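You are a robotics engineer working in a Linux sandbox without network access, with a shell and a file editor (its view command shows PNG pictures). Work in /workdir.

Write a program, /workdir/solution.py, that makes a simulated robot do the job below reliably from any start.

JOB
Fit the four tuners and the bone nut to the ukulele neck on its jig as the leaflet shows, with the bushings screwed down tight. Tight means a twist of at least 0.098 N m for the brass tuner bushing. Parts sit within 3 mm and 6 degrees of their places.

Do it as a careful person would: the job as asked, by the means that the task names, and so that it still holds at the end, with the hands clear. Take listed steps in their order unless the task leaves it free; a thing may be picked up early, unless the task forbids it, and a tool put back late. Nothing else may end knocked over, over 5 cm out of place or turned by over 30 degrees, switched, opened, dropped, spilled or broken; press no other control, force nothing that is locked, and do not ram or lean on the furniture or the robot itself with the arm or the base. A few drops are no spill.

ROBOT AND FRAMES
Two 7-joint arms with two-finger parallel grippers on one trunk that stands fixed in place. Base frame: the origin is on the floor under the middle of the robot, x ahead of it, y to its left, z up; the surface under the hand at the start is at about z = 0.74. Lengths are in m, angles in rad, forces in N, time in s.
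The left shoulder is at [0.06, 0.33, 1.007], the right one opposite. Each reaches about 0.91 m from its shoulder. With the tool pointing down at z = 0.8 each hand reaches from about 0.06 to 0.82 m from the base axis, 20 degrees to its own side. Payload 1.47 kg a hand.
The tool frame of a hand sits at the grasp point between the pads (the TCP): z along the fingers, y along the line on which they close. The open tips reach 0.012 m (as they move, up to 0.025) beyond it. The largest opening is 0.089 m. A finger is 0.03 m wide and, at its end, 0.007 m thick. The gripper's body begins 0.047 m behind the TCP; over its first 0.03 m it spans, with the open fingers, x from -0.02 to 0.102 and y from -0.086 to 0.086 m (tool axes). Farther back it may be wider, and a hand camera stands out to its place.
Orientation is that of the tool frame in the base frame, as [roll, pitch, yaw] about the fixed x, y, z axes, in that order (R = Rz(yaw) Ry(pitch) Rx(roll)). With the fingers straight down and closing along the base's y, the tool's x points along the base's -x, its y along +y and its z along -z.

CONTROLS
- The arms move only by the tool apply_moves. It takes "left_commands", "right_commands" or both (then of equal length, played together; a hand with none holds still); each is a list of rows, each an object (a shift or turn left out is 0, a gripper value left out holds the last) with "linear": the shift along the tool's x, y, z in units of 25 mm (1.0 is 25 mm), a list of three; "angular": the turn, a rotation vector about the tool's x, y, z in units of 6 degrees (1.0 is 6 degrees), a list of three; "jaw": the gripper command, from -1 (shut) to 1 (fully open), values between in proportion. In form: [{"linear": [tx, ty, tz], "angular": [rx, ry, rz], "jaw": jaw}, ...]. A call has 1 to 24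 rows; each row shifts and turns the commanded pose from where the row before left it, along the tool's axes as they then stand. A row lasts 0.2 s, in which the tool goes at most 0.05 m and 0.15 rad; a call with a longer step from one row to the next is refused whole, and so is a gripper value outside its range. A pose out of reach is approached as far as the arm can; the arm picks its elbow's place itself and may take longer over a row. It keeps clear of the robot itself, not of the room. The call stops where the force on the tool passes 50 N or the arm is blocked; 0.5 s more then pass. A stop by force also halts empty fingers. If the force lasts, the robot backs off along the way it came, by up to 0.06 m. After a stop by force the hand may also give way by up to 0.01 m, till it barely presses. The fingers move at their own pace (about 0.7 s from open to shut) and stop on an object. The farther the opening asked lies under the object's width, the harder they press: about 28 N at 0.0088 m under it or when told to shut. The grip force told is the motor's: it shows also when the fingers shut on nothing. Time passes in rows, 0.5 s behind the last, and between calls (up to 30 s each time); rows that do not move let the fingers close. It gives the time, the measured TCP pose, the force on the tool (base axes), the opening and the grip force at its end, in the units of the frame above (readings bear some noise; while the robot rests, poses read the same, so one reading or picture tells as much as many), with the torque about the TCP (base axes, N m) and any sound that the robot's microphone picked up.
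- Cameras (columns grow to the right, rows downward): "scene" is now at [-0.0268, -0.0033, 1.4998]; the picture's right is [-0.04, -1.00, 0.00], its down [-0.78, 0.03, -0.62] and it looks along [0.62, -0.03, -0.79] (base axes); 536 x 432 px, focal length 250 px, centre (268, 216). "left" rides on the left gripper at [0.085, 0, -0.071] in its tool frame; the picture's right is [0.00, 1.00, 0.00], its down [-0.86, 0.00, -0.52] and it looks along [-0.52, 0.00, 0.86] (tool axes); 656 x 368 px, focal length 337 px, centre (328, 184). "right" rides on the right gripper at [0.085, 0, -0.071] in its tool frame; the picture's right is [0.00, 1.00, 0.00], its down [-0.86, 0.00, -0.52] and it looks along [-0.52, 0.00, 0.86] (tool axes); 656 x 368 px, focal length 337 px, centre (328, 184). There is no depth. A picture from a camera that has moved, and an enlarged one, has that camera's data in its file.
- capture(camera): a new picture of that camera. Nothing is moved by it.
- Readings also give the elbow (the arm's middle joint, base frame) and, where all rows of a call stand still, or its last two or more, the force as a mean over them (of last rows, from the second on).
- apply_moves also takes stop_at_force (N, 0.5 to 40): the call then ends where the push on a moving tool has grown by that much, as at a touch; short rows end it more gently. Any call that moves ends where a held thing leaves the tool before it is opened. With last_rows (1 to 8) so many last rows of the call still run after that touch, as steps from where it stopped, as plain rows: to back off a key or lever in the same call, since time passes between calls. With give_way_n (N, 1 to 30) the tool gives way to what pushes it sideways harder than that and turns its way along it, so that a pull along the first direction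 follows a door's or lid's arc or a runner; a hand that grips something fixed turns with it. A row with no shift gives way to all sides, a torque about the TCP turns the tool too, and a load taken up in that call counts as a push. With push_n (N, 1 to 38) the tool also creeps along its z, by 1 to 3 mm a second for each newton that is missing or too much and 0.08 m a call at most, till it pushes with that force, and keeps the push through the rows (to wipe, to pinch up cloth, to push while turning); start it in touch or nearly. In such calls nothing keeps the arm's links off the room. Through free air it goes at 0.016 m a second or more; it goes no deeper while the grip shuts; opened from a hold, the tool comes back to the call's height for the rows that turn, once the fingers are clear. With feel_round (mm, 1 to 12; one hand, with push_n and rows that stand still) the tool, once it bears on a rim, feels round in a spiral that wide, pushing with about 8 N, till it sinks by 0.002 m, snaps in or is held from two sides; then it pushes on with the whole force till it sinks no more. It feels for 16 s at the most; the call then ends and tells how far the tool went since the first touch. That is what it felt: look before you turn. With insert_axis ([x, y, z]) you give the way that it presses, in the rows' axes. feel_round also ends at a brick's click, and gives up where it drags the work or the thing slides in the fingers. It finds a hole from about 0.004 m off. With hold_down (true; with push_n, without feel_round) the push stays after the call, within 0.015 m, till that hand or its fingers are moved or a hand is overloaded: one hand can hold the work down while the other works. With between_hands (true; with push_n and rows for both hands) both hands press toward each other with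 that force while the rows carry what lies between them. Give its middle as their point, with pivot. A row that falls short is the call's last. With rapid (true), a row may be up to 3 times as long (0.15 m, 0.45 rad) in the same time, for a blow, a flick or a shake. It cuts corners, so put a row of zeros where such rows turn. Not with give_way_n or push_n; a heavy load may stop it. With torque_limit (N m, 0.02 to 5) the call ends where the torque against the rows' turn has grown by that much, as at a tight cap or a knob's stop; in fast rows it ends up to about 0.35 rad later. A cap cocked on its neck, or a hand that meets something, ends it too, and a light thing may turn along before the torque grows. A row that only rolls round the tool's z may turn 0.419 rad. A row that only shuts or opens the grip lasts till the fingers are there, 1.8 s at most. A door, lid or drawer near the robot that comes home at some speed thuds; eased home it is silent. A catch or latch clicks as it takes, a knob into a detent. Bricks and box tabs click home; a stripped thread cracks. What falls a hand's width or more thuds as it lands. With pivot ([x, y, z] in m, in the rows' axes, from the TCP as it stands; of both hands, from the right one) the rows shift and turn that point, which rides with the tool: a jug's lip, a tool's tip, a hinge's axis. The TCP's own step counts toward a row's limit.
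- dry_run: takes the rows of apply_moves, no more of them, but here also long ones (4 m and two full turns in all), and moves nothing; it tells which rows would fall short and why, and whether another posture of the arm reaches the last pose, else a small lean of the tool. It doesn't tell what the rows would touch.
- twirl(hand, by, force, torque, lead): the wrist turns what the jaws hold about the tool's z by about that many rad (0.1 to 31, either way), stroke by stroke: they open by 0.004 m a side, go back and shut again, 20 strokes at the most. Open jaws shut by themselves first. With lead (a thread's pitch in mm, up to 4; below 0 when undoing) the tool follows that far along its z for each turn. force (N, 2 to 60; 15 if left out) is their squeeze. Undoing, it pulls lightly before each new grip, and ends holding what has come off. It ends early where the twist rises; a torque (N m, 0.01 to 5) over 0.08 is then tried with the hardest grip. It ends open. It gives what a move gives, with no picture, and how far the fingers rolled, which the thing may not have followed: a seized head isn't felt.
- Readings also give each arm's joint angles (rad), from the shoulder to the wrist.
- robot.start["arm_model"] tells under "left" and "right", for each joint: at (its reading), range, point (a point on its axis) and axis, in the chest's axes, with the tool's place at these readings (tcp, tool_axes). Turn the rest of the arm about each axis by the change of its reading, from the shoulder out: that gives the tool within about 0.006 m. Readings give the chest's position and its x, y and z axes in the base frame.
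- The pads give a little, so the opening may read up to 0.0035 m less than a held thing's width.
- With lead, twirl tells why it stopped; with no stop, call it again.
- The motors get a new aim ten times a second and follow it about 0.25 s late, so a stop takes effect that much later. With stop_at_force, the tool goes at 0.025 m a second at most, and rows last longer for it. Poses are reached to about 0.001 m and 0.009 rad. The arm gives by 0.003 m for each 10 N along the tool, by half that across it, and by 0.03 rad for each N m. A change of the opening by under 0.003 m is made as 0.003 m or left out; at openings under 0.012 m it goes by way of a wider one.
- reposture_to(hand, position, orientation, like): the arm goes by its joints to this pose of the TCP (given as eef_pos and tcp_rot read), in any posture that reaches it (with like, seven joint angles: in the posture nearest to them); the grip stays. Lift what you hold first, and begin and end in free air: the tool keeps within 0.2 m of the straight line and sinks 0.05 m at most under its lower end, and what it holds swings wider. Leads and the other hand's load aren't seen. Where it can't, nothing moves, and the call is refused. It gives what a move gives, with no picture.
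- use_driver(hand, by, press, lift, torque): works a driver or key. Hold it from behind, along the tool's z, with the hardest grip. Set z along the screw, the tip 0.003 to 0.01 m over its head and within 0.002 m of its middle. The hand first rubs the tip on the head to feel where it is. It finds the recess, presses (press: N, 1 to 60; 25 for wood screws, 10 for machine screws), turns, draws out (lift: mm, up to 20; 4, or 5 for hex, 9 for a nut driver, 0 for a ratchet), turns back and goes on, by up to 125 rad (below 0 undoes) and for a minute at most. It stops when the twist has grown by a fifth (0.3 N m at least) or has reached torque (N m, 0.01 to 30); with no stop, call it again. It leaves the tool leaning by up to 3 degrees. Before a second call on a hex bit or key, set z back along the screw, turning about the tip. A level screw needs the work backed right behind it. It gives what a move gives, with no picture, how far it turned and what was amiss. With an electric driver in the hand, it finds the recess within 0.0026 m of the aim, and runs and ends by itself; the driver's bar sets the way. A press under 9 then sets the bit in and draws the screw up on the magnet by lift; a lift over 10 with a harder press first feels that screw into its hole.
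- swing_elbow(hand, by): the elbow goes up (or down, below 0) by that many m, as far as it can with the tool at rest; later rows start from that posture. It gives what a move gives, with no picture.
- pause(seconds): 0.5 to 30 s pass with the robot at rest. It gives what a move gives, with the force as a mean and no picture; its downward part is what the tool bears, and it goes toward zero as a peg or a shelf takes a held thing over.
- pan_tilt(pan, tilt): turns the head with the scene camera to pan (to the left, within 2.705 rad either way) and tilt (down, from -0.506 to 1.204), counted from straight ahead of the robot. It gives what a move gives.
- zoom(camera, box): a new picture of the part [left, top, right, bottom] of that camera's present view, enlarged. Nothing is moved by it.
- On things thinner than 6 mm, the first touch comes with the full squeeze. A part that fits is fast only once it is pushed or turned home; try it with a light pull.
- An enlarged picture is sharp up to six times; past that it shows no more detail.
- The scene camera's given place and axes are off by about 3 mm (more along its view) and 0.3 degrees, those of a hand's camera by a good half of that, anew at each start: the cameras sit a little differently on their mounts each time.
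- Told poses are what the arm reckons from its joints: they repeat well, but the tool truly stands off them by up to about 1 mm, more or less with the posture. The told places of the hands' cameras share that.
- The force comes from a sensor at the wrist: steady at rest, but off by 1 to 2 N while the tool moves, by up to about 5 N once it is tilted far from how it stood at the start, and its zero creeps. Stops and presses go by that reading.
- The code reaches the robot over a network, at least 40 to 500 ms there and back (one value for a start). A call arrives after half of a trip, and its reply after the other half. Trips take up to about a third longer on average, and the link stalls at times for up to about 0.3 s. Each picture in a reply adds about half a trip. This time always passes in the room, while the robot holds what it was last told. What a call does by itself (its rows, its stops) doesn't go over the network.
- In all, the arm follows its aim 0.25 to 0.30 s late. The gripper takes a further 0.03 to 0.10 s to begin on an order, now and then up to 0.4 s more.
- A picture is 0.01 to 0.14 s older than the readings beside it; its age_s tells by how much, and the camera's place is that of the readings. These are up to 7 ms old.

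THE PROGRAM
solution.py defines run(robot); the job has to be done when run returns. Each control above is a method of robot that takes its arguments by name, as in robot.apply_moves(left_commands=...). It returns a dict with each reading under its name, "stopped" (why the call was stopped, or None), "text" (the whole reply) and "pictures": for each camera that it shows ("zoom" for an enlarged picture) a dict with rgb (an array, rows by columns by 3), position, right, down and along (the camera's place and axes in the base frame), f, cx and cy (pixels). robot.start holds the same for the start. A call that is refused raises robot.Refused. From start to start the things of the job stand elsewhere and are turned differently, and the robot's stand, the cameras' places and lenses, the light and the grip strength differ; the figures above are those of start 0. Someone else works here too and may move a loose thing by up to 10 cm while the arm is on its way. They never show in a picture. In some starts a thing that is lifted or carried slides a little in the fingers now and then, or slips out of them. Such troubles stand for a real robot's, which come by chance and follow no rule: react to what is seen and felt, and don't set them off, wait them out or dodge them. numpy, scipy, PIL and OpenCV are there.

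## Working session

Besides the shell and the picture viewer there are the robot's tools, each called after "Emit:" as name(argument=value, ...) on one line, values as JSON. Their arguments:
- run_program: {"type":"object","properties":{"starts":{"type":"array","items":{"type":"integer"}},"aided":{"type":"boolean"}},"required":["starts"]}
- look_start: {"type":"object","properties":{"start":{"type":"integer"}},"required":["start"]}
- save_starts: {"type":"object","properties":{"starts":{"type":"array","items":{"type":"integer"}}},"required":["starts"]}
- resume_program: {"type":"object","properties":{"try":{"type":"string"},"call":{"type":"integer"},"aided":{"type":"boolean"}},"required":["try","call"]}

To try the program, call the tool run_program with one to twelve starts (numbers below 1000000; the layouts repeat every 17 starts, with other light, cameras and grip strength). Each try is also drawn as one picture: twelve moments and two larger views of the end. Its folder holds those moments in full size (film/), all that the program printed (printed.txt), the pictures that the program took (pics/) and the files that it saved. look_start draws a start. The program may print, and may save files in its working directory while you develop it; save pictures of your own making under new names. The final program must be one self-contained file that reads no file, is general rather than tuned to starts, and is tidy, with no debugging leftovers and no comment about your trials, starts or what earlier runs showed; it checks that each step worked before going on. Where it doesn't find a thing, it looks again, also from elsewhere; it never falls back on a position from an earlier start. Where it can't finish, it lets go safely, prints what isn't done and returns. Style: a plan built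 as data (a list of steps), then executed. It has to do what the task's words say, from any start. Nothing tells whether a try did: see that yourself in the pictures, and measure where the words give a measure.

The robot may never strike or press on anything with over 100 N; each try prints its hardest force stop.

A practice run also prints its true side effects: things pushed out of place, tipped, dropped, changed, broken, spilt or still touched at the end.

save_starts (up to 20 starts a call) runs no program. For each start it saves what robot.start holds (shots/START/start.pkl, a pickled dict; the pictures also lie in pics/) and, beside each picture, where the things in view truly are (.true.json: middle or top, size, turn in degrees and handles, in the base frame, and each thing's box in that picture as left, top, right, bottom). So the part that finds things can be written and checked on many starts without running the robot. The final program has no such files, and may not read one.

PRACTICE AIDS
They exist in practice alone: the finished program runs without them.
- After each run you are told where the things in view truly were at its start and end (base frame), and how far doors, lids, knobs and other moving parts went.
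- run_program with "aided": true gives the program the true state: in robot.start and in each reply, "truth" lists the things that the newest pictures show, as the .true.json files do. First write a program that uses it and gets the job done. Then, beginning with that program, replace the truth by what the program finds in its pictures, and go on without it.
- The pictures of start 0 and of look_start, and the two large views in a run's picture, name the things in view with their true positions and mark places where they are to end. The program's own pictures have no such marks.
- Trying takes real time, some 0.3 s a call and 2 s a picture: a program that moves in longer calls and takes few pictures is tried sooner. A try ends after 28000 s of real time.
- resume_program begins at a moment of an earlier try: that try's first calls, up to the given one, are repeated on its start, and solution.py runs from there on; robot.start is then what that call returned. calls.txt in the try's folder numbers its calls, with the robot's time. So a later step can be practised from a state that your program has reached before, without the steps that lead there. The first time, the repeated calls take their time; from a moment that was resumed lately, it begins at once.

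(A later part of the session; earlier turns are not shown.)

```bash
cd /workdir && cat src/e_kinds.py src/a_geom.py
```

```text
# ---------------------------------------------------------------- kinds of things

# A way to lie: the thing's own direction that points up, how many turn-overs it is from upright,
# and how far off it may be let go and still settle so.
Stance = namedtuple('Stance', 'up rank basin')

# A way to be gripped: the line on which the jaws close, the width, points midway between the faces
# of which the pads must cover a share, and how little it is liked.
Grip = namedtuple('Grip', 'axis width patch share cost')


def polar(slope, bearing=0):
    """The direction at so many degrees from z."""
    return rot(bearing * DEG * Z) @ rot(slope * DEG * Y) @ Z


def attitudes(*rows):
    """Groups of rotations for rows of (direction that points up, degrees till the looks repeat, step)."""
    return [np.array([rot(yaw * DEG * Z) @ rot(swing(unit(up + 1e-6 * X), Z)) for yaw in range(0, period, step)])
            for up, period, step in rows]


def patch(axis, across, heights):
    """Points on the upright plane through the origin that is square to an axis."""
    aside, height = grid(across, heights).T
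    return np.outer(aside, np.cross(Z, axis)) + np.outer(height, Z)


def above(values, limit, width):
    return 0.5 + 0.5 * np.tanh((values - limit) / width)


def brassy(tones):
    """Brass is yellow, or white where it mirrors the lamp."""
    return 0.55 + 0.45 * np.maximum(above(tones[..., 1], 0.8, 0.2), above(tones[..., 0], 5.55, 0.04))


def pale(tones):
    bright, yellow, red = np.moveaxis(tones, -1, 0)
    return 0.4 + 0.6 * above(bright, 4.35, 0.2) * above(-yellow, -0.65, 0.2) * above(red, -0.24, 0.1)


def reddish(tones):
    return 0.5 + 0.5 * above(tones[..., 2], 0.35, 0.15)


def blue(tones):
    return 0.4 + 0.6 * above(-tones[..., 1], 0.2, 0.15)


def any_tint(tones):
    return np.ones(tones.shape[:-1])


@dataclass(eq=False)
class Kind:
    name: str
    shape: Shape
    total: int
    attitudes: list
    tint: callable
    core: float
    least_score: float
    stances: list = ()
    fitting_grips: list = ()
    other_grips: list = ()


TUNER_KIND = Kind(
    'tuner', TUNER, 4,
    attitudes(*[(up, 360, 10) for up in (Z, X, -X, Y, polar(140, -90))]), any_tint, 1, 0.36,
    [Stance(Z, 0, 28 * DEG), Stance(X, 1, 15 * DEG), Stance(-X, 1, 15 * DEG), Stance(Y, 1, 15 * DEG)],
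    [Grip(X, 20, patch(X, range(-7, 8, 2), range(3, 13, 2)), 0.35, 0)],
    [Grip(polar(90, a), 5.8, patch(X, [0], range(22, 39, 2)), 0.5, 1) for a in range(0, 180, 15)])

BUSHING_KIND = Kind(
    'bushing', BUSHING, 4,
    attitudes((Z, 60, 15), (-Z, 60, 15), (polar(96), 360, 20), (polar(104, 90), 360, 20),
              (polar(52), 360, 20), (polar(140), 360, 30)), brassy, 0.75, 0.45,
    [Stance(Z, 0, 24 * DEG), Stance(-Z, 3, 20 * DEG)]
    + [Stance(polar(slope, a), rank, basin * DEG)
       for slope, rank, basin in [(50, 1, 10), (98, 2, 22)] for a in range(0, 360, 10)],
    [Grip(polar(90, a), 12, patch(polar(90, a), range(-3, 4, 2), np.arange(6.5, 11.5)), 0.4, 0)
     for a in (30, 90, 150)],
    [Grip(polar(90, a), 15, patch(polar(90, a), (-1, 0, 1), (3.6, 4.6, 5.6)), 0.85, 1) for a in range(0, 180, 10)]
    + [Grip(polar(90, a), 13, patch(polar(90, a), (-1, 1), np.arange(7.5, 11.5)), 0.5, 5) for a in range(0, 180, 10)]
    + [Grip(Z, 11.5, ring(disc(3.5, sides=12), 5.75), 0.5, 1)])

NUT_KIND = Kind(
    'nut', NUT, 1,
    attitudes((Z, 180, 10), (Y, 180, 10), (X, 180, 20),
              *[(up, 360, 10) for a in (16, 30, 43, 56) for up in (polar(a), polar(90, 90 - a))]), pale, 0.45, 0.42,
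    [Stance(Z, 0, 22 * DEG), Stance(-Z, 0, 22 * DEG), Stance(Y, 1, 30 * DEG), Stance(-Y, 1, 30 * DEG)],
    [Grip(Y, 6, patch(Y, range(-15, 16, 2), range(7, 11)), 0.3, 0)],
    [Grip(X, 36, patch(X, (-2, 0, 2), range(2, 10)), 0.3, 1)]
    + [Grip(axis, width, NUT.middle + grid(range(-6, 7, 2), (-2, 0, 2)) @ [X, side] + x * X, 0.4, 1 + abs(x) / 3)
       for axis, width, side in [(Y, 6, Z), (Z, 10.8, Y)] for x in (-10, 0, 10)])

NECK_KIND = Kind('neck', HEADSTOCK, 1, attitudes((Z, 360, 5)), reddish, 0.6, 0.45, [Stance(Z, 0, 0)],
                 [Grip(X, 34.4 - y / 25, patch(X, range(-12, 13, 4), range(4, 19, 2)) + y * Y, 0.6, (-100 - y) / 20)
                  for y in (-100, -120, -140)])
PLATE_KIND = Kind('pocket plate', PLATE, 1, attitudes((Z, 180, 5)), blue, 0.9, 0.35)


@dataclass(eq=False)
class Thing:
    kind: Kind
    pose: np.ndarray
    fixed: bool = False
    tight: bool = False
    snags: int = 0

    @property
    def middle(self):
        return moved(self.pose, self.kind.shape.middle)

    @property
    def points(self):
        return moved(self.pose, self.kind.shape.points)

    @property
    def body(self):
        return NECK if self.kind is NECK_KIND else self.kind.shape, self.pose

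    def overlaps(self, other):
        shape, pose = self.body
        core = other.points[::5] + 0.15 * (other.middle - other.points[::5])
        return np.mean(shape.distance(moved(inv(pose), core)) < 0) > 0.1


# ---------------------------------------------------------------- heights on the table

CLUTTER_HEIGHT = 25.0


def round_brush(width):
    return cv2.getStructuringElement(cv2.MORPH_ELLIPSE, (width, width))


MAP_CORNER, MAP_SIZE = np.array([100, -650]), np.array([950, 1350])


def map_cells(points):
    cells = (points[..., :2] - MAP_CORNER + 0.5).astype(int).clip(0, MAP_SIZE - 1)
    return cells[..., 0], cells[..., 1]


@lru_cache(40)
def relief(shape, numbers):
    """A window of the map, and how high a shape with that pose stands in it."""
    pose = np.reshape(numbers, (4, 4))
    window = tuple(slice(max(c.min() - 6, 0), min(c.max() + 6, size))
                   for c, size in zip(map_cells(moved(pose, shape.points)), MAP_SIZE))
    x, y = np.float32(np.mgrid[window] + MAP_CORNER[:, None, None])
    heights = np.zeros_like(x)
    for planes in shape.bodies:
        top, bottom = np.full_like(x, np.inf), np.zeros_like(x)
        for a, b, c, d in (planes @ inv(pose)).tolist():
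            level = -(a * x + b * y + d) / (c if abs(c) > 1e-4 else 1e-4)
            top, bottom = (top, np.maximum(bottom, level)) if c < -1e-4 else (np.minimum(top, level), bottom)
        heights = np.maximum(heights, np.where(top > bottom, top, 0))
    return window, heights


class Ground:
    """How high things stand over each square millimetre of the table."""

    def __init__(self, bodies=(), heights=None):
        self.heights = np.full(MAP_SIZE, TABLE, np.float32) if heights is None else heights.copy()
        self._widened = {}
        for shape, pose in bodies:
            window, heights = relief(shape, tuple(pose.flat))
            self.heights[window] = np.maximum(self.heights[window], heights)

    def under(self, points, margin=0):
        """The greatest height within a margin of each point."""
        if margin not in self._widened:
            self._widened[margin] = cv2.dilate(self.heights, round_brush(2 * margin + 1))
        return self._widened[margin][map_cells(points)]

    def room(self, points, margin):
        """How high the lowest of each set of points is over the ground."""
        return (points[..., 2] - self.under(points, margin)).min(-1)

    def levels(self, point, span):
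        """The levels on which a thing could rest near a point."""
        steps = np.linspace(-span, span, 7)
        levels, counts = np.unique(self.under(point[:2] + grid(steps, steps)).round(1), return_counts=True)
        return levels[counts > 3]


def clutter(views, middle):
    """Heights for what is neither bare table nor known, round the jig's middle: low, but rising
    steeply behind the jig where it is wide or unseen. Narrow strips are tape."""
    size = MAP_SIZE // 2
    spots = ring(grid(*map(np.arange, size)) * 2 + 0.5 + MAP_CORNER, TABLE)
    local = spots - middle
    in_front = (abs(local[:, 0] + 180) < 50) & (abs(local[:, 1]) < 190)
    bare, seen, shown = np.zeros((3, len(spots)), bool)
    for camera in ('left', 'right', 'scene'):
        samples, settled = [], seen & (camera == 'scene')
        for view in [v for v in views if v.camera == camera]:
            index = np.flatnonzero(view.shows(spots))
            shown[index] = True
            index = index[~view.covered(spots[index])]
            pixels = view.pixels(spots[index]).round().astype(int)
            blur = np.clip(0.7 * view.focal / abs(view.depth(middle)), 0.3, 1.5)
            samples.append((index, view.tones(blur)[pixels[:, 1], pixels[:, 0], 1:]))
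        if samples:
            index, tints = (np.concatenate(column) for column in zip(*samples))
            like_table = norm(tints - np.median(tints[in_front[index]], axis=0), axis=1) < 0.24
            seen[index] = bare[index[like_table & ~settled[index]]] = True
    foreign = np.uint8((seen & ~bare) | ~shown).reshape(size)
    _, gaps, measures, _ = cv2.connectedComponentsWithStats(1 - foreign, connectivity=4)
    foreign[measures[gaps, cv2.CC_STAT_AREA] < 40] = 1
    low = cv2.morphologyEx(foreign, cv2.MORPH_OPEN, round_brush(9))
    whole = cv2.morphologyEx(foreign, cv2.MORPH_CLOSE, round_brush(7))
    wide = cv2.morphologyEx(whole, cv2.MORPH_OPEN, round_brush(31)) * (local[:, 0] > 125).reshape(size)
    heights = TABLE + CLUTTER_HEIGHT * low + np.minimum(4 * cv2.distanceTransform(wide, cv2.DIST_L2, 5), 250)
    return np.kron(heights, np.ones((2, 2))).astype(np.float32)


def judge(views, kind, match, ground):
    """A match, marked down where a side is missing or little shows, where its colour is wrong, and
    where it would float, be buried or perch on the neck."""
    shape = kind.shape
    core = moved(match.pose, shape.middle + kind.core * (shape.points[::5] - shape.middle))
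    tones = [v.sample(v.pixels(core[shown])[None])[0] for v in views if (shown := v.shows(core) & ~v.covered(core)).any()]
    if not tones:
        return match._replace(score=0.0)
    points = moved(match.pose, shape.points)
    buried = np.mean(points[:, 2] < ground.under(points) - 3)
    resting = np.interp(buried, (0.1, 0.4), (1, 0.3)) * np.interp(ground.room(points, 3), (2.5, 6), (1, 0.5))
    resting *= 0.75 if points[:, 2].min() > TABLE + 38 else 1
    enough = min(1, match.count / (0.2 * len(points)))
    colour = kind.tint(np.vstack(tones)).mean()
    return match._replace(score=float((match.score + match.worst) / 2 * enough * resting * colour))


def detect(views, kind, ground, middle, span, tries):
    """Things of a kind that the pictures show near a place, as matches, the best first."""
    shape = kind.shape

    def likely(spots, tones):
        return kind.tint(tones) * np.interp(ground.under(spots, 12), TABLE + np.array([35, 45, 65, 70]), (1, 0.75, 0.75, 0))

    def guesses(view, attitude, spot):
        rise = -((shape.points - shape.middle) @ attitude[2]).min()
        for level in ground.levels(spot, 12 + 0.3 * shape.radius):
            centre = view.spots(view.pixels(spot[None]), level + rise)[0]
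            pose = frame(centre - attitude @ shape.middle, attitude)
            points = moved(pose, shape.points)
            if np.mean(points[:, 2] < ground.under(points) - 3) < 0.3 and ground.room(points, 3) < 3:
                yield centre, pose

    hits = [(score, view, attitude, spot) for view in views for score, attitude, spot
            in search(view, shape, kind.attitudes, TABLE + 20, middle, span, 6, likely)]
    matches, tried = [], []
    for _, *hit in sorted(hits, key=lambda hit: -hit[0]):
        for centre, pose in guesses(*hit):
            best = max([m.score for m in matches if shape.distance(moved(inv(m.pose), [centre]))[0] < 2], default=0)
            near = [other for other in tried if norm(moved(other, shape.middle) - centre) < 6]
            again = len(near) > tries ** 0.5 + 3 or any(np.less(apart(pose, other), (2.5, 0.3)).all() for other in near)
            if best < 1.15 * kind.least_score and not again:
                showing = [v for v in views if v.shows(centre, -20)]
                match = fit([(v, shape) for v in showing], pose, (3, 3, 1), (0.1, 0.1, 0.3))
                matches.append(judge(showing, kind, match, ground))
                tried.append(pose)
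        if len(tried) >= tries:
            break
    return sorted(matches, key=lambda m: -m.score)


def register(views, jig, covers):
    """Fit the jig, then move each camera a little so that all pictures agree on where it is."""
    hide(views, covers)
    match = fit_level(views, JIG, jig)
    for eye in {tuple(view.eye) for view in views}:
        group = [view for view in views if tuple(view.eye) == eye]
        seen = fit([(view, JIG) for view in group], match.pose, (1, 1, 0.5), (0.002,) * 3, reach=2)
        for view in group:
            view.pose = match.pose @ inv(seen.pose) @ view.pose if seen.score > 0.45 else view.pose
    return match


def at_rest(views, kind, pose, ground):
    """Fit a thing anew as it must lie: on a level, and quite upright if it is nearly so."""
    middle = kind.shape.middle
    if kind is NUT_KIND and tilt(pose) > PI / 2:
        pose = pose @ turned(PI * X, middle)
    if tilt(pose) < 10 * DEG:
        pose = turned(swing(pose[:3, 2], Z), moved(pose, middle)) @ pose
    points = moved(pose, kind.shape.points)
    gaps = ground.levels(moved(pose, middle), kind.shape.radius) - points[:, 2].min()
    gap = min(gaps, key=abs)
    if abs(gap) < 2.5:
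        pose = raised(pose, gap)
    return fit([(v, kind.shape) for v in views], pose, (2, 2, 0), (0, 0, 0.1), 1.5, pivot=middle).pose
"""Fit four tuners, their bushings and the bone nut to a ukulele neck on its jig.

The hand cameras find each thing by matching a model of its edges to their pictures. The job is a
list of steps (PLAN, at the end); each step has an action and a check, and is tried again from a
fresh look when its check fails. Lengths are in mm, angles in rad, and poses are 4 x 4 matrices in
the base frame unless told otherwise.
"""
from collections import Counter, namedtuple
from dataclasses import dataclass
from functools import cache, lru_cache
from itertools import product

import cv2
import numpy as np
from numpy.linalg import inv, norm
from numpy.lib.stride_tricks import sliding_window_view
from scipy import ndimage
from scipy.spatial.transform import Rotation


class Trouble(Exception):
    """Something did not go as meant; the step is tried again."""


# ---------------------------------------------------------------- geometry

X, Y, Z = np.eye(3)
PI = np.pi
DEG = PI / 180


def rot(vector):
    return cv2.Rodrigues(np.array(vector, float))[0]


def rotvec(matrix):
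    return Rotation.from_matrix(matrix[:3, :3]).as_rotvec()


def frame(place=(0, 0, 0), axes=np.eye(3)):
    pose = np.eye(4)
    pose[:3, :3], pose[:3, 3] = axes, place
    return pose


def upright(place, yaw=0.0):
    return frame(place, rot(yaw * Z))


def raised(pose, height):
    return frame(height * Z) @ pose


def turned(vector, about=(0, 0, 0)):
    """The motion that turns by a rotation vector about a point."""
    axes = rot(vector)
    return frame(about - axes @ about, axes)


def moved(pose, points):
    return np.asarray(points, float) @ pose[:3, :3].T + pose[:3, 3]


def unit(vectors):
    return np.asarray(vectors, float) / np.maximum(norm(vectors, axis=-1, keepdims=True), 1e-12)


def dot(a, b):
    return (a * b).sum(-1)


def wrap(angle, period=2 * PI):
    return (angle + period / 2) % period - period / 2


def heading(vector):
    return np.arctan2(vector[1], vector[0])


def swing(a, b):
    """The shortest rotation vector that takes direction a to direction b."""
    axis = np.cross(a, b)
    return unit(axis) * np.arctan2(norm(axis), a @ b)


def tilt(pose):
    return np.arccos(np.clip(pose[2, 2], -1, 1))


def apart(a, b):
    """Distance and angle between two poses."""
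    return norm(a[:3, 3] - b[:3, 3]), norm(rotvec(inv(a) @ b))


def grid(*ranges):
    return np.stack(np.meshgrid(*ranges, indexing='ij'), -1).reshape(-1, len(ranges)).astype(float)
```

```bash
cd /workdir && cat src/b_shapes.py src/c_vision.py; cat dev/dbg.py
```

```text
# ---------------------------------------------------------------- models of the things

def oblong(width, length, radius=0.0, at=(0, 0)):
    """Corners of a rounded rectangle, anticlockwise."""
    arc = np.linspace(0, PI / 2, 4) if radius else np.zeros(1)
    corners = []
    for quarter, signs in enumerate([(1, 1), (-1, 1), (-1, -1), (1, -1)]):
        angles = arc + quarter * PI / 2
        middle = np.multiply(signs, (width / 2 - radius, length / 2 - radius)) + at
        corners.append(middle + radius * np.c_[np.cos(angles), np.sin(angles)])
    return np.vstack(corners)


def disc(radius, at=(0, 0), sides=18):
    angles = np.arange(sides) * 2 * PI / sides
    return at + radius * np.c_[np.cos(angles), np.sin(angles)]


def hexagon(flats):
    """A hexagon with two flats square to y."""
    return disc(flats / np.sqrt(3), sides=6)


def ring(outline, height):
    return np.c_[outline, np.full(len(outline), float(height))]


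# Edges are rows of (start, end, normal of one face, normal of the other); planes bound a convex body.
# A smooth piece shows only its outline.
Piece = namedtuple('Piece', 'edges planes smooth', defaults=(None, False))


def solid(*stages, pose=np.eye(4), smooth=False):
    """A convex body that runs through stages of (outline, height), from below."""
    rings = [moved(pose, ring(*stage)) for stage in stages]
    nexts = [np.roll(r, -1, 0) for r in rings]
    up = np.tile(pose[:3, 2], (len(rings[0]), 1))
    sides = [unit(np.cross(b - a, c - a)) for a, b, c in zip(rings, nexts, rings[1:])]
    faces = [-up, *sides, up]
    edges = [np.stack(row, 1) for row in zip(rings, nexts, faces, faces[1:])]
    edges += [np.stack([a, b, s, np.roll(s, 1, 0)], 1) for a, b, s in zip(rings, rings[1:], sides)]
    planes = np.vstack([np.c_[n, -dot(n, r)] for n, r in zip(faces, [rings[0], *rings])])
    return Piece(np.vstack(edges), np.unique(planes.round(6), axis=0), smooth)


def prism(outline, low, high, **options):
    return solid((outline, low), (outline, high), **options)


def mouth(outline, height, facing=1):
    """The rim of a hole in a face that looks up (or down)."""
    start = ring(outline, height)
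    up = np.tile(facing * Z, (len(start), 1))
    return Piece(np.stack([start, np.roll(start, -1, 0), up, up * 0], 1))


def border(outline, low, high):
    """Where a slab's colour ends: the foot of a wall that shows, the top of one that does not."""
    top, foot = ring(outline, high), ring(outline, low)
    out = unit(np.cross(np.roll(top, -1, 0) - top, Z))
    up = np.tile(Z, (len(top), 1))
    rows = [(top, np.roll(top, -1, 0), -out, out * 0), (foot, np.roll(foot, -1, 0), out, up * 0)]
    return Piece(np.vstack([np.stack(row, 1) for row in rows]))


class Shape:
    """A rigid thing: points on its edges to match in pictures, and the bodies that hide them."""

    def __init__(self, *pieces, step=1.0, keep=lambda points: True):
        self.bodies = [p.planes for p in pieces if p.planes is not None]
        start, end, one, other = np.vstack([p.edges for p in pieces]).transpose(1, 0, 2)
        counts = np.maximum(1, np.round(norm(end - start, axis=1) / step)).astype(int)
        index = np.repeat(np.arange(len(start)), counts)
        share = np.concatenate([(np.arange(n) + 0.5) / n for n in counts])[:, None]
        points = start[index] + (end - start)[index] * share
        kept = np.ones(len(points), bool) & keep(points)
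        self.points, index = points[kept], index[kept]
        smooth = np.concatenate([[p.smooth] * len(p.edges) for p in pieces])[index]
        self.along = unit(end - start)[index]
        self.one, self.other = one[index], other[index]
        self.sharp = (dot(self.one, self.other) < np.cos(40 * DEG)) & ~smooth
        self.middle = (self.points.min(0) + self.points.max(0)) / 2
        self.radius = norm(self.points - self.middle, axis=1).max()
        self._sketches = {}

    def facing(self, eye):
        """Which edge points lie on an outline or a crease that is turned to the eye."""
        rays = eye[..., None, :] - self.points
        one, other = dot(rays, self.one) > 0, dot(rays, self.other) > 0
        return (one != other) | (one & self.sharp)

    def hides(self, points, eye, behind=False):
        """Which points the shape hides from the eye (with behind: also those it backs)."""
        hidden = np.zeros(len(points), bool)
        for planes in self.bodies:
            outside = points @ planes[:, :3].T + planes[:, 3] + 0.08
            rate = (eye - points) @ planes[:, :3].T + 1e-9
            enter = np.where(rate < 0, -outside / rate, -1 if behind else 0).max(1)
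            leave = np.where(rate > 0, -outside / rate, 1).min(1)
            hidden |= np.maximum(enter, -1 if behind else 0) < leave
        return hidden

    def sketch(self, direction, count=24):
        """Indices of a few edge points that show from about that direction: one row along the
        main run of the edges, one across it."""
        key = tuple(np.round(direction * 5).astype(int))
        if key not in self._sketches:
            eye = self.middle + 300 * unit(key)
            index = np.flatnonzero(self.facing(eye))
            index = index[~self.hides(self.points[index], eye)]
            across = np.cross(self.along[index], unit(key))
            shares = (across @ np.linalg.svd(across, full_matrices=False)[2][:2].T) ** 4
            self._sketches[key] = index[[np.searchsorted(s, (np.arange(count) + 0.5) / count * s[-1])
                                         for s in shares.cumsum(0).T]]
        return self._sketches[key]

    def distance(self, points):
        """About how far points are from the shape (below 0 inside)."""
        return np.min([np.full(len(points), np.inf)]
                      + [(points @ p[:, :3].T + p[:, 3]).max(1) for p in self.bodies], axis=0)


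ALONG_Y = turned(-PI / 2 * X)

# Tuner: the origin is under the middle of its gear case, z runs up the post, y to the button.
CASE_HEIGHT, POST_HEIGHT = 12.7, 40.0
POST = solid((disc(2.9), 19.6), (disc(2.9), 38.6), (disc(1.85), POST_HEIGHT))
TUNER = Shape(
    prism(oblong(19.4, 17.4, 1.2), 0.3, CASE_HEIGHT),
    solid((disc(4.45), CASE_HEIGHT), (disc(4.45), 18), (disc(2.9), 19.6)), POST,
    prism(disc(2.6, (0, -7.8), 12), 9, 22, pose=ALONG_Y, smooth=True),
    solid(*[(oblong(18.5 - 2 * cut, 14 - 2 * cut, 6 - cut, (0, 29)), height)
            for cut, height in [(1.2, 4.6), (0, 6.2), (0, 9.4), (1.2, 11)]], smooth=True))

# Bushing: the origin is under the middle of its shank.
FLANGE_TOP, BUSHING_HEIGHT = 5.2, 11.4
BUSHING = Shape(
    prism(disc(4.3), 0.1, 4), prism(disc(7.45, sides=24), 4.1, FLANGE_TOP - 0.1),
    prism(hexagon(11.5), FLANGE_TOP, BUSHING_HEIGHT),
    mouth(hexagon(5.7), BUSHING_HEIGHT), mouth(hexagon(5.7), 0, -1), step=0.6)

# Nut: the origin is under its middle, x runs along it.
NUT_HEIGHT = 10.8
NUT = Shape(prism(oblong(36, 6), 0, NUT_HEIGHT), step=0.8)

# Neck: the origin is under the headstock between the four holes, y runs to its tip.
HEAD_HEIGHT, FRETBOARD_HEIGHT, SLOT_Y = 12.2, 18.6, -65.3
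HOLES = [np.array(p) for p in product((17.5, -17.5), (-23.0, 23.0))]
NECK_PIECES = [
    prism(np.array([(0, 50.5), (-29, 43.4), (-29, -40.7), (-18.2, -59.5),
                    (18.2, -59.5), (29, -40.7), (29, 43.4)]), 0, HEAD_HEIGHT),
    prism(oblong(35.4, 4.9, at=(0, -59.4)), HEAD_HEIGHT, 16),
    prism(np.array([(18, -68.7), (-18, -68.7), (-23, -321.5), (23, -321.5)]), HEAD_HEIGHT, FRETBOARD_HEIGHT),
    *[mouth(disc(5, hole), HEAD_HEIGHT) for hole in HOLES]]
NECK = Shape(*NECK_PIECES, step=1.5)
HEADSTOCK = Shape(*NECK_PIECES, step=1.5, keep=lambda points: points[:, 1] > -75)

# Jig: the origin is on the board under the middle of the pocket plate, with the neck's axes.
BOARD_HEIGHT, PLATE_HEIGHT = 18.0, 4.0
PLATE_PIECES = [border(oblong(67.8, 91.6, 3), 0, PLATE_HEIGHT),
                *[border(oblong(19.2, 21.2, at=hole)[::-1], 0, PLATE_HEIGHT) for hole in HOLES]]
JIG_PIECES = [prism(oblong(225, 420, at=(-39.9, -135.1)), -BOARD_HEIGHT, 0),
              prism(oblong(68, 34.8, at=(0, -292.9)), 0, 13),
              *[prism(disc(2.5, (54.4, -90 - 42.1 * i), 10), 0, 6.6) for i in range(4)]]
PLATE = Shape(*PLATE_PIECES, step=1.2)
JIG = Shape(*PLATE_PIECES, *JIG_PIECES, step=2.5)
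JIG_BULK = Shape(*JIG_PIECES,
                 *[prism(oblong(w, 92, at=(x, 0)), 0, PLATE_HEIGHT) for x, w in [(-30.5, 7), (0, 16), (30.5, 7)]],
                 *[prism(oblong(68, w, at=(0, y)), 0, PLATE_HEIGHT) for y, w in [(-40, 12), (0, 25), (40, 12)]],
                 *[prism(oblong(58, 16, at=(-120.5, y)), 0, 10) for y in (0, -293)], step=10)


def fingertip(opening):
    """How far the tips reach beyond the TCP: the fingers swing on links."""
    return np.sqrt(55 ** 2 - (opening / 2 - 9) ** 2) - 29.93


def fingers(opening):
    """Both fingers in the tool frame; each is a pad, a plate and a rib."""
    layers = [(29.5, 3.3, 1.1, 0, 2), (31.4, 3.7, 0, 2, 6.85), (19, 6.8, 8, 6.85, 12.3)]
    tip = fingertip(opening)
    return Shape(*[
        prism(oblong(width, 38, radius, (0, 19 + back - tip)), opening / 2 + inner, opening / 2 + outer,
              pose=turned(half * Z) @ ALONG_Y, smooth=True)
        for half in (0, PI) for width, radius, back, inner, outer in layers],
        keep=lambda points: points[:, 2] > tip - 27)


# ---------------------------------------------------------------- matching models to pictures

class View:
    """A picture, its camera's pose, and the (shape, pose) pairs that may be in the way: the hand's
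    own parts, and other covers."""

    def __init__(self, camera, picture, pose, own=()):
        self.camera, self.rgb = camera, np.asarray(picture['rgb'])
        self.pose, self.own, self.covers = pose, list(own), []
        self.focal = picture['f']
        self.centre = np.array([picture['cx'], picture['cy']]) - 0.5
        self._tones = {}

    @property
    def eye(self):
        return self.pose[:3, 3]

    def depth(self, points):
        return (points - self.eye) @ self.pose[:3, 2]

    def pixels(self, points):
        local = (points - self.eye) @ self.pose[:3, :3]
        return local[..., :2] / np.maximum(local[..., 2:], 1) * self.focal + self.centre

    def spots(self, pixels, level):
        """Where the rays through pixels meet a level."""
        rays = np.c_[(pixels - self.centre) / self.focal, np.ones(len(pixels))] @ self.pose[:3, :3].T
        return self.eye + rays * (level - self.eye[2]) / np.minimum(rays[:, 2:], -0.3)

    def shows(self, points, margin=3):
        pixels = self.pixels(points)
        return ((pixels > margin) & (pixels < np.array(self.rgb.shape[1::-1]) - 1 - margin)).all(-1)

    def covered(self, points):
        hidden = np.zeros(len(points), bool)
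        for shape, pose in self.own + self.covers:
            back = inv(pose)
            hidden |= shape.hides(moved(back, points), moved(back, self.eye))
        return hidden

    def tones(self, blur):
        """Brightness, yellowness and redness on a log scale, where shade changes only the first."""
        if blur not in self._tones:
            smooth = cv2.GaussianBlur(self.rgb.astype(np.float32), (0, 0), blur)
            r, g, b = cv2.split(np.log(smooth + 20))
            self._tones[blur] = cv2.merge([(r + g + b) / 3, 2 * (g - b), 2 * (r - g)])
        return self._tones[blur]

    def sample(self, pixels, blur=0.8):
        return cv2.remap(self.tones(blur), pixels.astype(np.float32), None, cv2.INTER_LINEAR,
                         borderMode=cv2.BORDER_REPLICATE)

    def edges(self, pixels, normals, reach):
        """For each pixel, the offset of the likeliest edge along its normal, and that edge's worth."""
        blur = max(0.8, round(reach / 2.5) / 2)
        count = int(reach / blur / 0.7) + 2
        steps = np.arange(-count, count + 1) * blur * 0.7
        line = pixels[:, None] + normals[:, None] * steps[:, None]
        aside = (normals[:, ::-1] * (1, -1))[:, None] * blur * 1.4
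        before, on, after = (self.sample(line + k * aside, blur) for k in (-1, 0, 1))
        profile = (before + on + after) / 3
        across = norm(profile[:, 2:] - profile[:, :-2], axis=2)
        lengthwise = norm(after - before, axis=2)[:, 2:-2] / 2
        left, peak, right = across[:, :-2], across[:, 1:-1], across[:, 2:]
        worth = ((peak >= left) & (peak > right)) * peak ** 2 / (peak ** 2 + 4 * lengthwise ** 2 + 0.06 ** 2)
        near = np.exp(-0.5 * (steps[2:-2] / (0.6 * reach)) ** 2)
        best = np.arange(len(pixels)), (worth * near * peak / (peak + 0.15)).argmax(1)
        shift = (left[best] - right[best]) / np.minimum(left[best] - 2 * peak[best] + right[best], -1e-6)
        return steps[2:-2][best[1]] + 0.35 * blur * shift.clip(-1, 1), worth[best]


def hide(views, covers):
    for view in views:
        view.covers = covers


def visible(view, shape, pose, outline_only=False):
    """Indices of the edge points of a shape that a picture should show."""
    eye = moved(inv(pose), view.eye)
    index = np.flatnonzero(shape.facing(eye))
    index = index[view.shows(moved(pose, shape.points[index]))]
    index = index[~shape.hides(shape.points[index], eye, outline_only)]
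    return index[~view.covered(moved(pose, shape.points[index]))]


def edge_gaps(view, shape, pose, index, reach):
    """Edge points of a shape, the directions in which a picture tells their place,
    how far the picture's edges are off them, and what these edges are worth."""
    points = moved(pose, shape.points[index])
    if len(index) < 5:
        return points[:0], points[:0], np.zeros(0), np.zeros(0)
    sideways = unit(np.cross(points - view.eye, shape.along[index] @ pose[:3, :3].T))
    pixels = view.pixels(points)
    normals = unit(sideways @ view.pose[:3, :2])
    scale = dot(view.pixels(points + 0.1 * sideways) - pixels, normals) / 0.1
    offsets, worth = view.edges(pixels, normals, max(1.6, reach * np.median(scale)))
    return points, sideways, offsets / scale, worth


Match = namedtuple('Match', 'pose score worst count')
DIRECTIONS = np.arange(8) * PI / 8


def fit(sights, guess, shifts, turns, reach=3.0, axes=np.eye(3), pivot=(0, 0, 0), outline_only=False):
    """Move a pose till the edges of (view, shape) pairs lie on those of the pictures. Shifts and
    turns tell how unsure the guess is along and about the axes, at a pivot in the shape. The score is
    the share of the visible edges that the pictures bear out; worst is that share on the worst side."""
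    basis = np.kron(np.eye(2), axes)
    prior = basis @ np.diag(1 / np.r_[shifts, turns].clip(1e-5) ** 2) @ basis.T
    pose = guess
    for turn, span in enumerate(np.r_[reach, np.geomspace(reach, 0.5, 3 + int(2 * np.log2(max(reach, 1)))), 0.5]):
        if turn % 2 == 0:
            indices = [visible(view, shape, pose, outline_only) for view, shape in sights]
        found = [edge_gaps(view, shape, pose, index, span) for (view, shape), index in zip(sights, indices)]
        points, sideways, gaps, worth = (np.concatenate(column) for column in zip(*found))
        if len(points) < 12:
            return Match(pose, 0.0, 0.0, 0)
        weights = worth / (1 + (gaps / (0.4 * span)) ** 2) / 0.5 ** 2 * min(1, 300 / len(points))
        rows = np.c_[sideways, np.cross(points - moved(pose, pivot), sideways)]
        so_far = np.r_[moved(pose, pivot) - moved(guess, pivot), rotvec(pose @ inv(guess))]
        step = np.linalg.solve(rows.T @ (rows * weights[:, None]) + prior,
                               rows.T @ (weights * gaps) - prior @ so_far)
        pose = frame(step[:3]) @ turned(step[3:], moved(pose, pivot)) @ pose
    slack = max(0.45, *(1.4 * view.depth(pose[:3, 3]) / view.focal for view, _ in sights))
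    borne = worth * np.exp(-0.5 * ((gaps - rows @ step) / slack) ** 2)
    outward = sideways * np.sign(dot(sideways, points - moved(pose, sights[0][1].middle)))[:, None]
    shares = (outward @ ring(disc(1, sides=16), 0).T).clip(0) ** 4
    worst = ((borne @ shares + 2 * borne.mean()) / (shares.sum(0) + 2)).min()
    return Match(pose, float(borne.mean()), float(worst), len(points))


def fit_level(views, shape, guess, reach=3.0):
    """Fit a thing whose height and tilt are known."""
    return fit([(v, shape) for v in views], guess, (5, 5, 0), (0, 0, 0.3), reach)


def edge_map(view, corner, size, level, grain):
    """For each direction and each spot of a level, how much of such an edge the picture shows there."""
    spots = ring(corner + (grid(*map(np.arange, 2 * size)) - 0.5) * grain / 2, level)
    blur = max(0.8, round(0.7 * grain * view.focal / view.depth(spots.mean(0))) / 2)
    tones = view.sample(view.pixels(spots).reshape(*2 * size, 2), blur)
    inside = view.shows(spots).reshape(2 * size)
    dx, dy = np.gradient(tones, axis=(0, 1))
    xx, xy, yy = dot(dx, dx), dot(dx, dy), dot(dy, dy)
    layers = []
    for angle in DIRECTIONS:
        c, s = np.float32([np.cos(angle), np.sin(angle)])
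        across = c * c * xx + 2 * c * s * xy + s * s * yy
        worth = inside * across / (across + 8 * (xx + yy - across) + 0.045 ** 2)
        layers.append(cv2.dilate(worth, np.ones((4, 4)))[1::2, 1::2])
    layers = np.array(layers)
    return (100 + 150 * (layers - 0.5 * layers.mean(0))).astype(np.uint8)


def search(view, shape, groups, level, middle, span, count, likely):
    """Slide sketches of a shape over a picture, within a span round a middle. Gives the best few
    (score, attitude, spot) of each group of attitudes; the spot is where the shape's middle
    appears at that level. likely(spots, tones) weighs the scores."""
    corners = view.spots(grid((0, 1), (0, 1)) * view.rgb.shape[1::-1], level)[:, :2]
    low, high = np.maximum(corners.min(0), middle[:2] - span), np.minimum(corners.max(0), middle[:2] + span)
    if (high - low).min() < 10:
        return []
    grain = min(1.3, shape.radius / 12)
    cells = np.ceil((high - low) / 90).astype(int)
    side = np.ceil((high - low) / grain / cells).astype(int)
    margin = int(1.8 * shape.radius / grain)
    layers = edge_map(view, low - margin * grain, cells * side + 2 * margin, level, grain)
    windows = sliding_window_view(layers, side, axis=(1, 2))
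    spots = ring(low + grid(*map(np.arange, cells * side)) * grain, level).reshape(*cells * side, 3)
    weights = cv2.blur(likely(spots, view.sample(view.pixels(spots))), (5, 5))
    hits = []
    for attitudes in groups:
        scores, which = np.zeros(cells * side), np.zeros(cells * side, int)
        onward = attitudes.transpose(0, 2, 1)[:, None]
        for first in grid(*map(np.arange, cells)).astype(int) * side:
            centre = spots[tuple(first + side // 2)]
            index = np.array([shape.sketch(d) for d in unit(view.eye - centre) @ attitudes])
            rays = centre - view.eye + (shape.points[index] - shape.middle) @ onward
            normals = np.cross(rays, shape.along[index] @ onward)
            sectors = np.round(np.arctan2(normals[..., 1], normals[..., 0]) / DIRECTIONS[1]).astype(int) % 8
            offsets = (view.eye + rays * (level - view.eye[2]) / rays[..., 2:] - centre)[..., :2] / grain
            places = np.round(offsets).clip(-margin, margin).astype(int) + margin + first
            halves = np.array([windows[s, p[..., 0], p[..., 1]].sum(1, np.uint16) for s, p in zip(sectors, places)])
            sums = halves[:, 0] + halves[:, 1] + 2 * halves.min(1)
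            cell = tuple(map(slice, first, first + side))
            scores[cell], which[cell] = sums.max(0) / (4 * index.shape[2]) - 100, sums.argmax(0)
        scores *= weights
        peaks = np.argwhere(scores == ndimage.maximum_filter(scores, 5))
        best = sorted(map(tuple, peaks), key=lambda peak: -scores[peak])[:count]
        hits += [(scores[peak], attitudes[which[peak]], spots[peak]) for peak in best]
    return hits
import json, sys, time
from PIL import Image
np.set_printoptions(suppress=True, precision=2, linewidth=170)
def six(T): return str(np.r_[T[:3, 3].round(1), (rotvec(T) / DEG).round(1)].tolist()).replace(' ', '')
def where(T): return f"{T[:3,3].round(1)} yaw {heading(T[:3,0])/DEG:.0f} tilt {tilt(T)/DEG:.0f}"
N = {'pic': 0, 'call': 0, 't0': time.time(), 'clock': 0}
LOG = open('log.txt', 'w', buffering=1)
def log(*a): print(*a, file=LOG)
_look, _call, _fit, _attempt, _take, _examine, _lower = Arm.look, Arm.call, fit, attempt, Bench.take, Bench.examine, Job.lower
def look(self, point, width, *a, **k):
    v = _look(self, point, width, *a, **k); N['pic'] += 1; N['call'] += 1
    v.name = f"p{N['pic']:03d}"
    Image.fromarray(v.rgb).save(v.name + '.png', compress_level=1)
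    json.dump(dict(pose=v.pose.tolist(), tool=self.pose.tolist(), f=v.focal, cx=v.centre[0] + .5, cy=v.centre[1] + .5, width=self.opening, side=self.side), open(v.name + '.json', 'w'))
    log('      pic', v.name)
    return v
def call(self, name, **k):
    r = _call(self, name, **k); N['call'] += 1; N['clock'] = r.get('clock')
    opts = {a: b for a, b in k.items() if 'commands' not in a and a not in ('like', 'position', 'orientation', 'seconds', 'hand')}
    e = self.pose[:3, 3] - self.aim[:3, 3]; ln, yw = lean_and_yaw(self.pose)
    log(f"{'   !' if r['stopped'] or opts else '      '}#{N['call']} {self.side[0]} {name[:5]} {opts or ''} at {self.pose[:3,3].round(1)} yaw {yw/DEG:.0f} lean {norm(ln)/DEG:.0f} e {e.round(1)} w {self.opening:.1f} F {self.read('force').round(1)}", r['stopped'] or '')
    if name == 'twirl' or 'feel_round' in opts: log('   !  ', {a: b for a, b in r.items() if not a.startswith(('left', 'right', 'chest', 'head', 'text', 'pict', 'truth', 'stopped'))}, self.read('torque'))
    for l in r['text'].splitlines():
        if any(w in l.lower() for w in ('sound', 'heard', 'crack', 'thud', 'click')): log('   ! sound', l[:150])
    return r
def fit(sights, guess, *a, **k):
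    m = _fit(sights, guess, *a, **k); f = sys._getframe(1)
    if f.f_code.co_name == 'fit_level': f = f.f_back
    name = f.f_code.co_name
    if name not in ('detect', '<genexpr>', '<listcomp>') and (name != 'register' or len(sights) > 3):
        log(f"    fit {name} {','.join(getattr(v, 'name', '') for v, _ in sights[:2])} {m.score:.2f} n{m.count} d{six(inv(guess) @ m.pose)} -> {where(m.pose)}")
    return m
import pickle
def keep(job):
    if job is not None and job.jig is not None and N.setdefault('kept', 0) < 8:
        N['kept'] += 1; log('  state', N['kept'])
        pickle.dump((job.jig, None if job.clutter is None else np.uint8(np.clip(job.clutter - TABLE, 0, 255)), [(t.kind.name, t.pose, t.fixed) for t in job.things]), open(f"state{N['kept']}.pkl", 'wb'))
def attempt(robot, name, action, *a):
    log(f"STEP {name} (real {time.time()-N['t0']:.0f}s, clock {N['clock']})")
    def act(*a):
        try: action(*a)
        except Exception as e: log('  TROUBLE', repr(e)); keep(a[0] if a else None); raise
    return _attempt(robot, name, act, *a)
def take(self, arm, thing, grasp):
    H = inv(grasp.pose) @ thing.pose; c = moved(H, grasp.grip.patch.mean(0))
    log(f"  take {thing.kind.name} {where(thing.pose)} by {arm.side} cost {grasp.cost:.1f} w {grasp.grip.width} o {grasp.opening} lean {norm(lean_and_yaw(grasp.pose)[0])/DEG:.0f} off {c[0]:.0f} bite {fingertip(grasp.grip.width)-c[2]:.1f} then {grasp.sequel}")
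    return _take(self, arm, thing, grasp)
def examine(self, thing, *a):
    before = thing.middle; r = _examine(self, thing, *a)
    log(f"  examine {thing.kind.name} {before.round()} -> {r} {thing.middle.round(1)} yaw {heading(thing.pose[:3,0])/DEG:.0f} tilt {tilt(thing.pose)/DEG:.0f}")
    return r
def lower(self, arm, goal, *a):
    r = _lower(self, arm, goal, *a); log(f"  lower {r:.1f} {six(inv(goal) @ arm.pose @ arm.load.held)}"); return r
_gauge, _detect = Job.gauge, detect
def gauge(self, *a):
    r = _gauge(self, *a); log(f"  gauge {r:.2f}"); return r
def detect(views, kind, *a):
    t = time.process_time(); r = _detect(views, kind, *a)
    log(f"    detect {kind.name} {time.process_time()-t:.1f}s", [round(m.score, 2) for m in r[:6]]); return r
Arm.look, Arm.call, Bench.take, Bench.examine, Job.lower, Job.gauge = look, call, take, examine, lower, gauge
```

```bash
cd /workdir && ls runs | tail -20; cat dev/ov.sh dev/lg.sh; cat dev/k1.py; cp -r src dev/src_019
```

```text
016_start45
016_start46
016_start47
017_start51
017_start55
017_start58
017_start64
018_start54
018_start60
018_start68
018_start81
019_start69
019_start70
019_start72
019_start73
019_start75
019_start78
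019_start79
019_start80
019_start84
#!/bin/bash
# overview of a run: steps, takes, troubles
grep -n "^STEP\|^  take\|TROUB\|examine.*False\|gauge [0-9]*\.[0-9]*$\|  lower" runs/$1/log.txt | grep -v "let go" | sed 's/ (real.*//; s/Trouble(//; s/ yaw [-0-9]*//; s/  */ /g; s/^\([0-9]*\):STEP/\1 S/' | awk '{k=$0; sub(/^[0-9]+/,"",k); if(k!=p1&&k!=p2)print; p2=p1; p1=k}' | sed -n "${2:-1},${3:-200}p" | cut -c1-135
#!/bin/bash
# lg.sh run from-pattern lines [extra grep -v]
grep -v "^      " runs/$1/log.txt | sed -n "/$2/,\$p" | grep -v "fit recognise\|fit at_rest\|fit examine\|stop_at_force': [3456]}\|${4:-zzzz}" | sed 's/stopped in row.*hand): the force on the tool changed.*/TOUCH/; s/ -> \[.*tilt [0-9]*$//; s/np.float64//g' | cut -c1-200 | head -${3:-60}
"""kinematic mock: python3 dev/k1.py layouts..  (V=1 for detail)"""
exec(open('/workdir/dev/off.py').read())
import os; V=os.environ.get('V')
KS=dict(tuner=TUNER_KIND,bushing=BUSHING_KIND,nut=NUT_KIND,neck=NECK_KIND)
class R:
    class Refused(Exception): pass
def put(arm,pose):
    rd=arm.readings; rd[arm.side+'_eef_pos']=pose[:3,3]/1000; rd[arm.side+'_tcp_rot']=Rotation.from_matrix(pose[:3,:3]).as_euler('xyz')
    a=arm.solve(pose)
    if a is not None: rd[arm.side+'_joint angles']=a
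S={}
def call(self,name,**k):
    S['calls']+=1; self.parked,self.still=False,name=='pause'
    if name=='apply_moves':
        rows=k[self.side+'_commands']
        for r in rows:
            assert norm(r['linear'])*25<50 and norm(r['angular'])*6*DEG<.15,r
        put(self,self.aim)
        if 'jaw' in rows[-1]: self.readings[self.side+'_grip_width']=(S['w'] if rows[-1]['jaw']<-.99 else (rows[-1]['jaw']+1)*44.5)/1000
    if name=='reposture_to': put(self,frame(np.multiply(k['position'],1000),Rotation.from_euler('xyz',k['orientation']).as_matrix()))
    return {'stopped':'torque' if name=='twirl' else None}
class FV:
    def __init__(s): s.covers=[]; s.own=[]
    def shows(s,*a): return True
def look(self,*a): S['pics']+=1; self.rest(); return FV()
Arm.call,Arm.look,Arm.calibrate=call,look,lambda s:True
def fit(sights,guess,*a,**k): return Match(guess,.8,.8,100)
def survey(self):
    if self.jig is None:
        self.jig,self.clutter,ts=S['lay']; self.things=[Thing(KS[k],p) for k,p in ts]
        n=len(self.scan(135,0)); print('scan',n,end=' ')
        for t in self.things:
            if not list(self.glances(t.middle,min(2*t.kind.shape.radius+30,140),1,t)): print('NOVIEW',t.kind.name,t.middle.round())
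    self.surveyed=True
def examine(self,t):
    list(self.glances(t.middle,min(2*t.kind.shape.radius+30,140),1,t))
    up=t.pose[2,:3]; st=min(t.kind.stances,key=lambda s:np.arccos(np.clip(s.up@up,-1,1))/max(s.basin,.01)); c=t.middle
    t.pose=turned(swing(t.pose[:3,:3]@st.up,Z),c)@t.pose; t.pose=raised(t.pose,TABLE-t.points[:,2].min())
    if t.kind is NUT_KIND and tilt(t.pose)>2: t.pose=t.pose@turned(PI*X,NUT.middle)
    return True
_take,_sd=Bench.take,Bench.set_down
def take(self,arm,t,g):
    S['w']=g.grip.width; H=inv(g.pose)@t.pose; c=moved(H,g.grip.patch.mean(0))
    if V or g.sequel is not None and (tilt(t.pose)>.1 or g.cost>8) or g.sequel is None and g.cost>6: print(f"\n   {arm.side[0]} {t.kind.name} {t.middle.round()} tilt {tilt(t.pose)/DEG:.0f} cost {g.cost:.1f} w {g.grip.width} o {g.opening} lean {norm(lean_and_yaw(g.pose)[0])/DEG:.0f} off {c[0]:.0f} bite {fingertip(g.grip.width)-c[2]:.1f} then {None if g.sequel is None else round(g.sequel[0]/DEG)}",end='')
    S['takes']+=1; _take(self,arm,t,g)
def set_down(self,arm,p):
    if V: print(' ->',p[:3,3].round(),round(lean_and_yaw(p)[1]/DEG),arm.solve(p).round(1),end='')
    _sd(self,arm,p)
def lower(self,arm,goal,*a): arm.move(level_hold(goal,arm.load.held)); return 0
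Job.survey=survey; PLAN[2]=PLAN[2]._replace(action=survey); Bench.examine,Bench.take,Bench.set_down,Job.lower=examine,take,set_down,lower
TRIES=2
for s in map(int,sys.argv[1:]):
    r=R(); r.start=pickle.load(open(f'shots/{s}/start.pkl','rb')); S.update(calls=0,pics=0,takes=0,lay=pickle.load(open(f'dev/lay{s}.pkl','rb'))); t=time.time()
    print('---',s,end=' '); run(r); print('   ',S['calls'],'calls',S['pics'],'pics',S['takes'],'takes',round(time.time()-t),'s')
```

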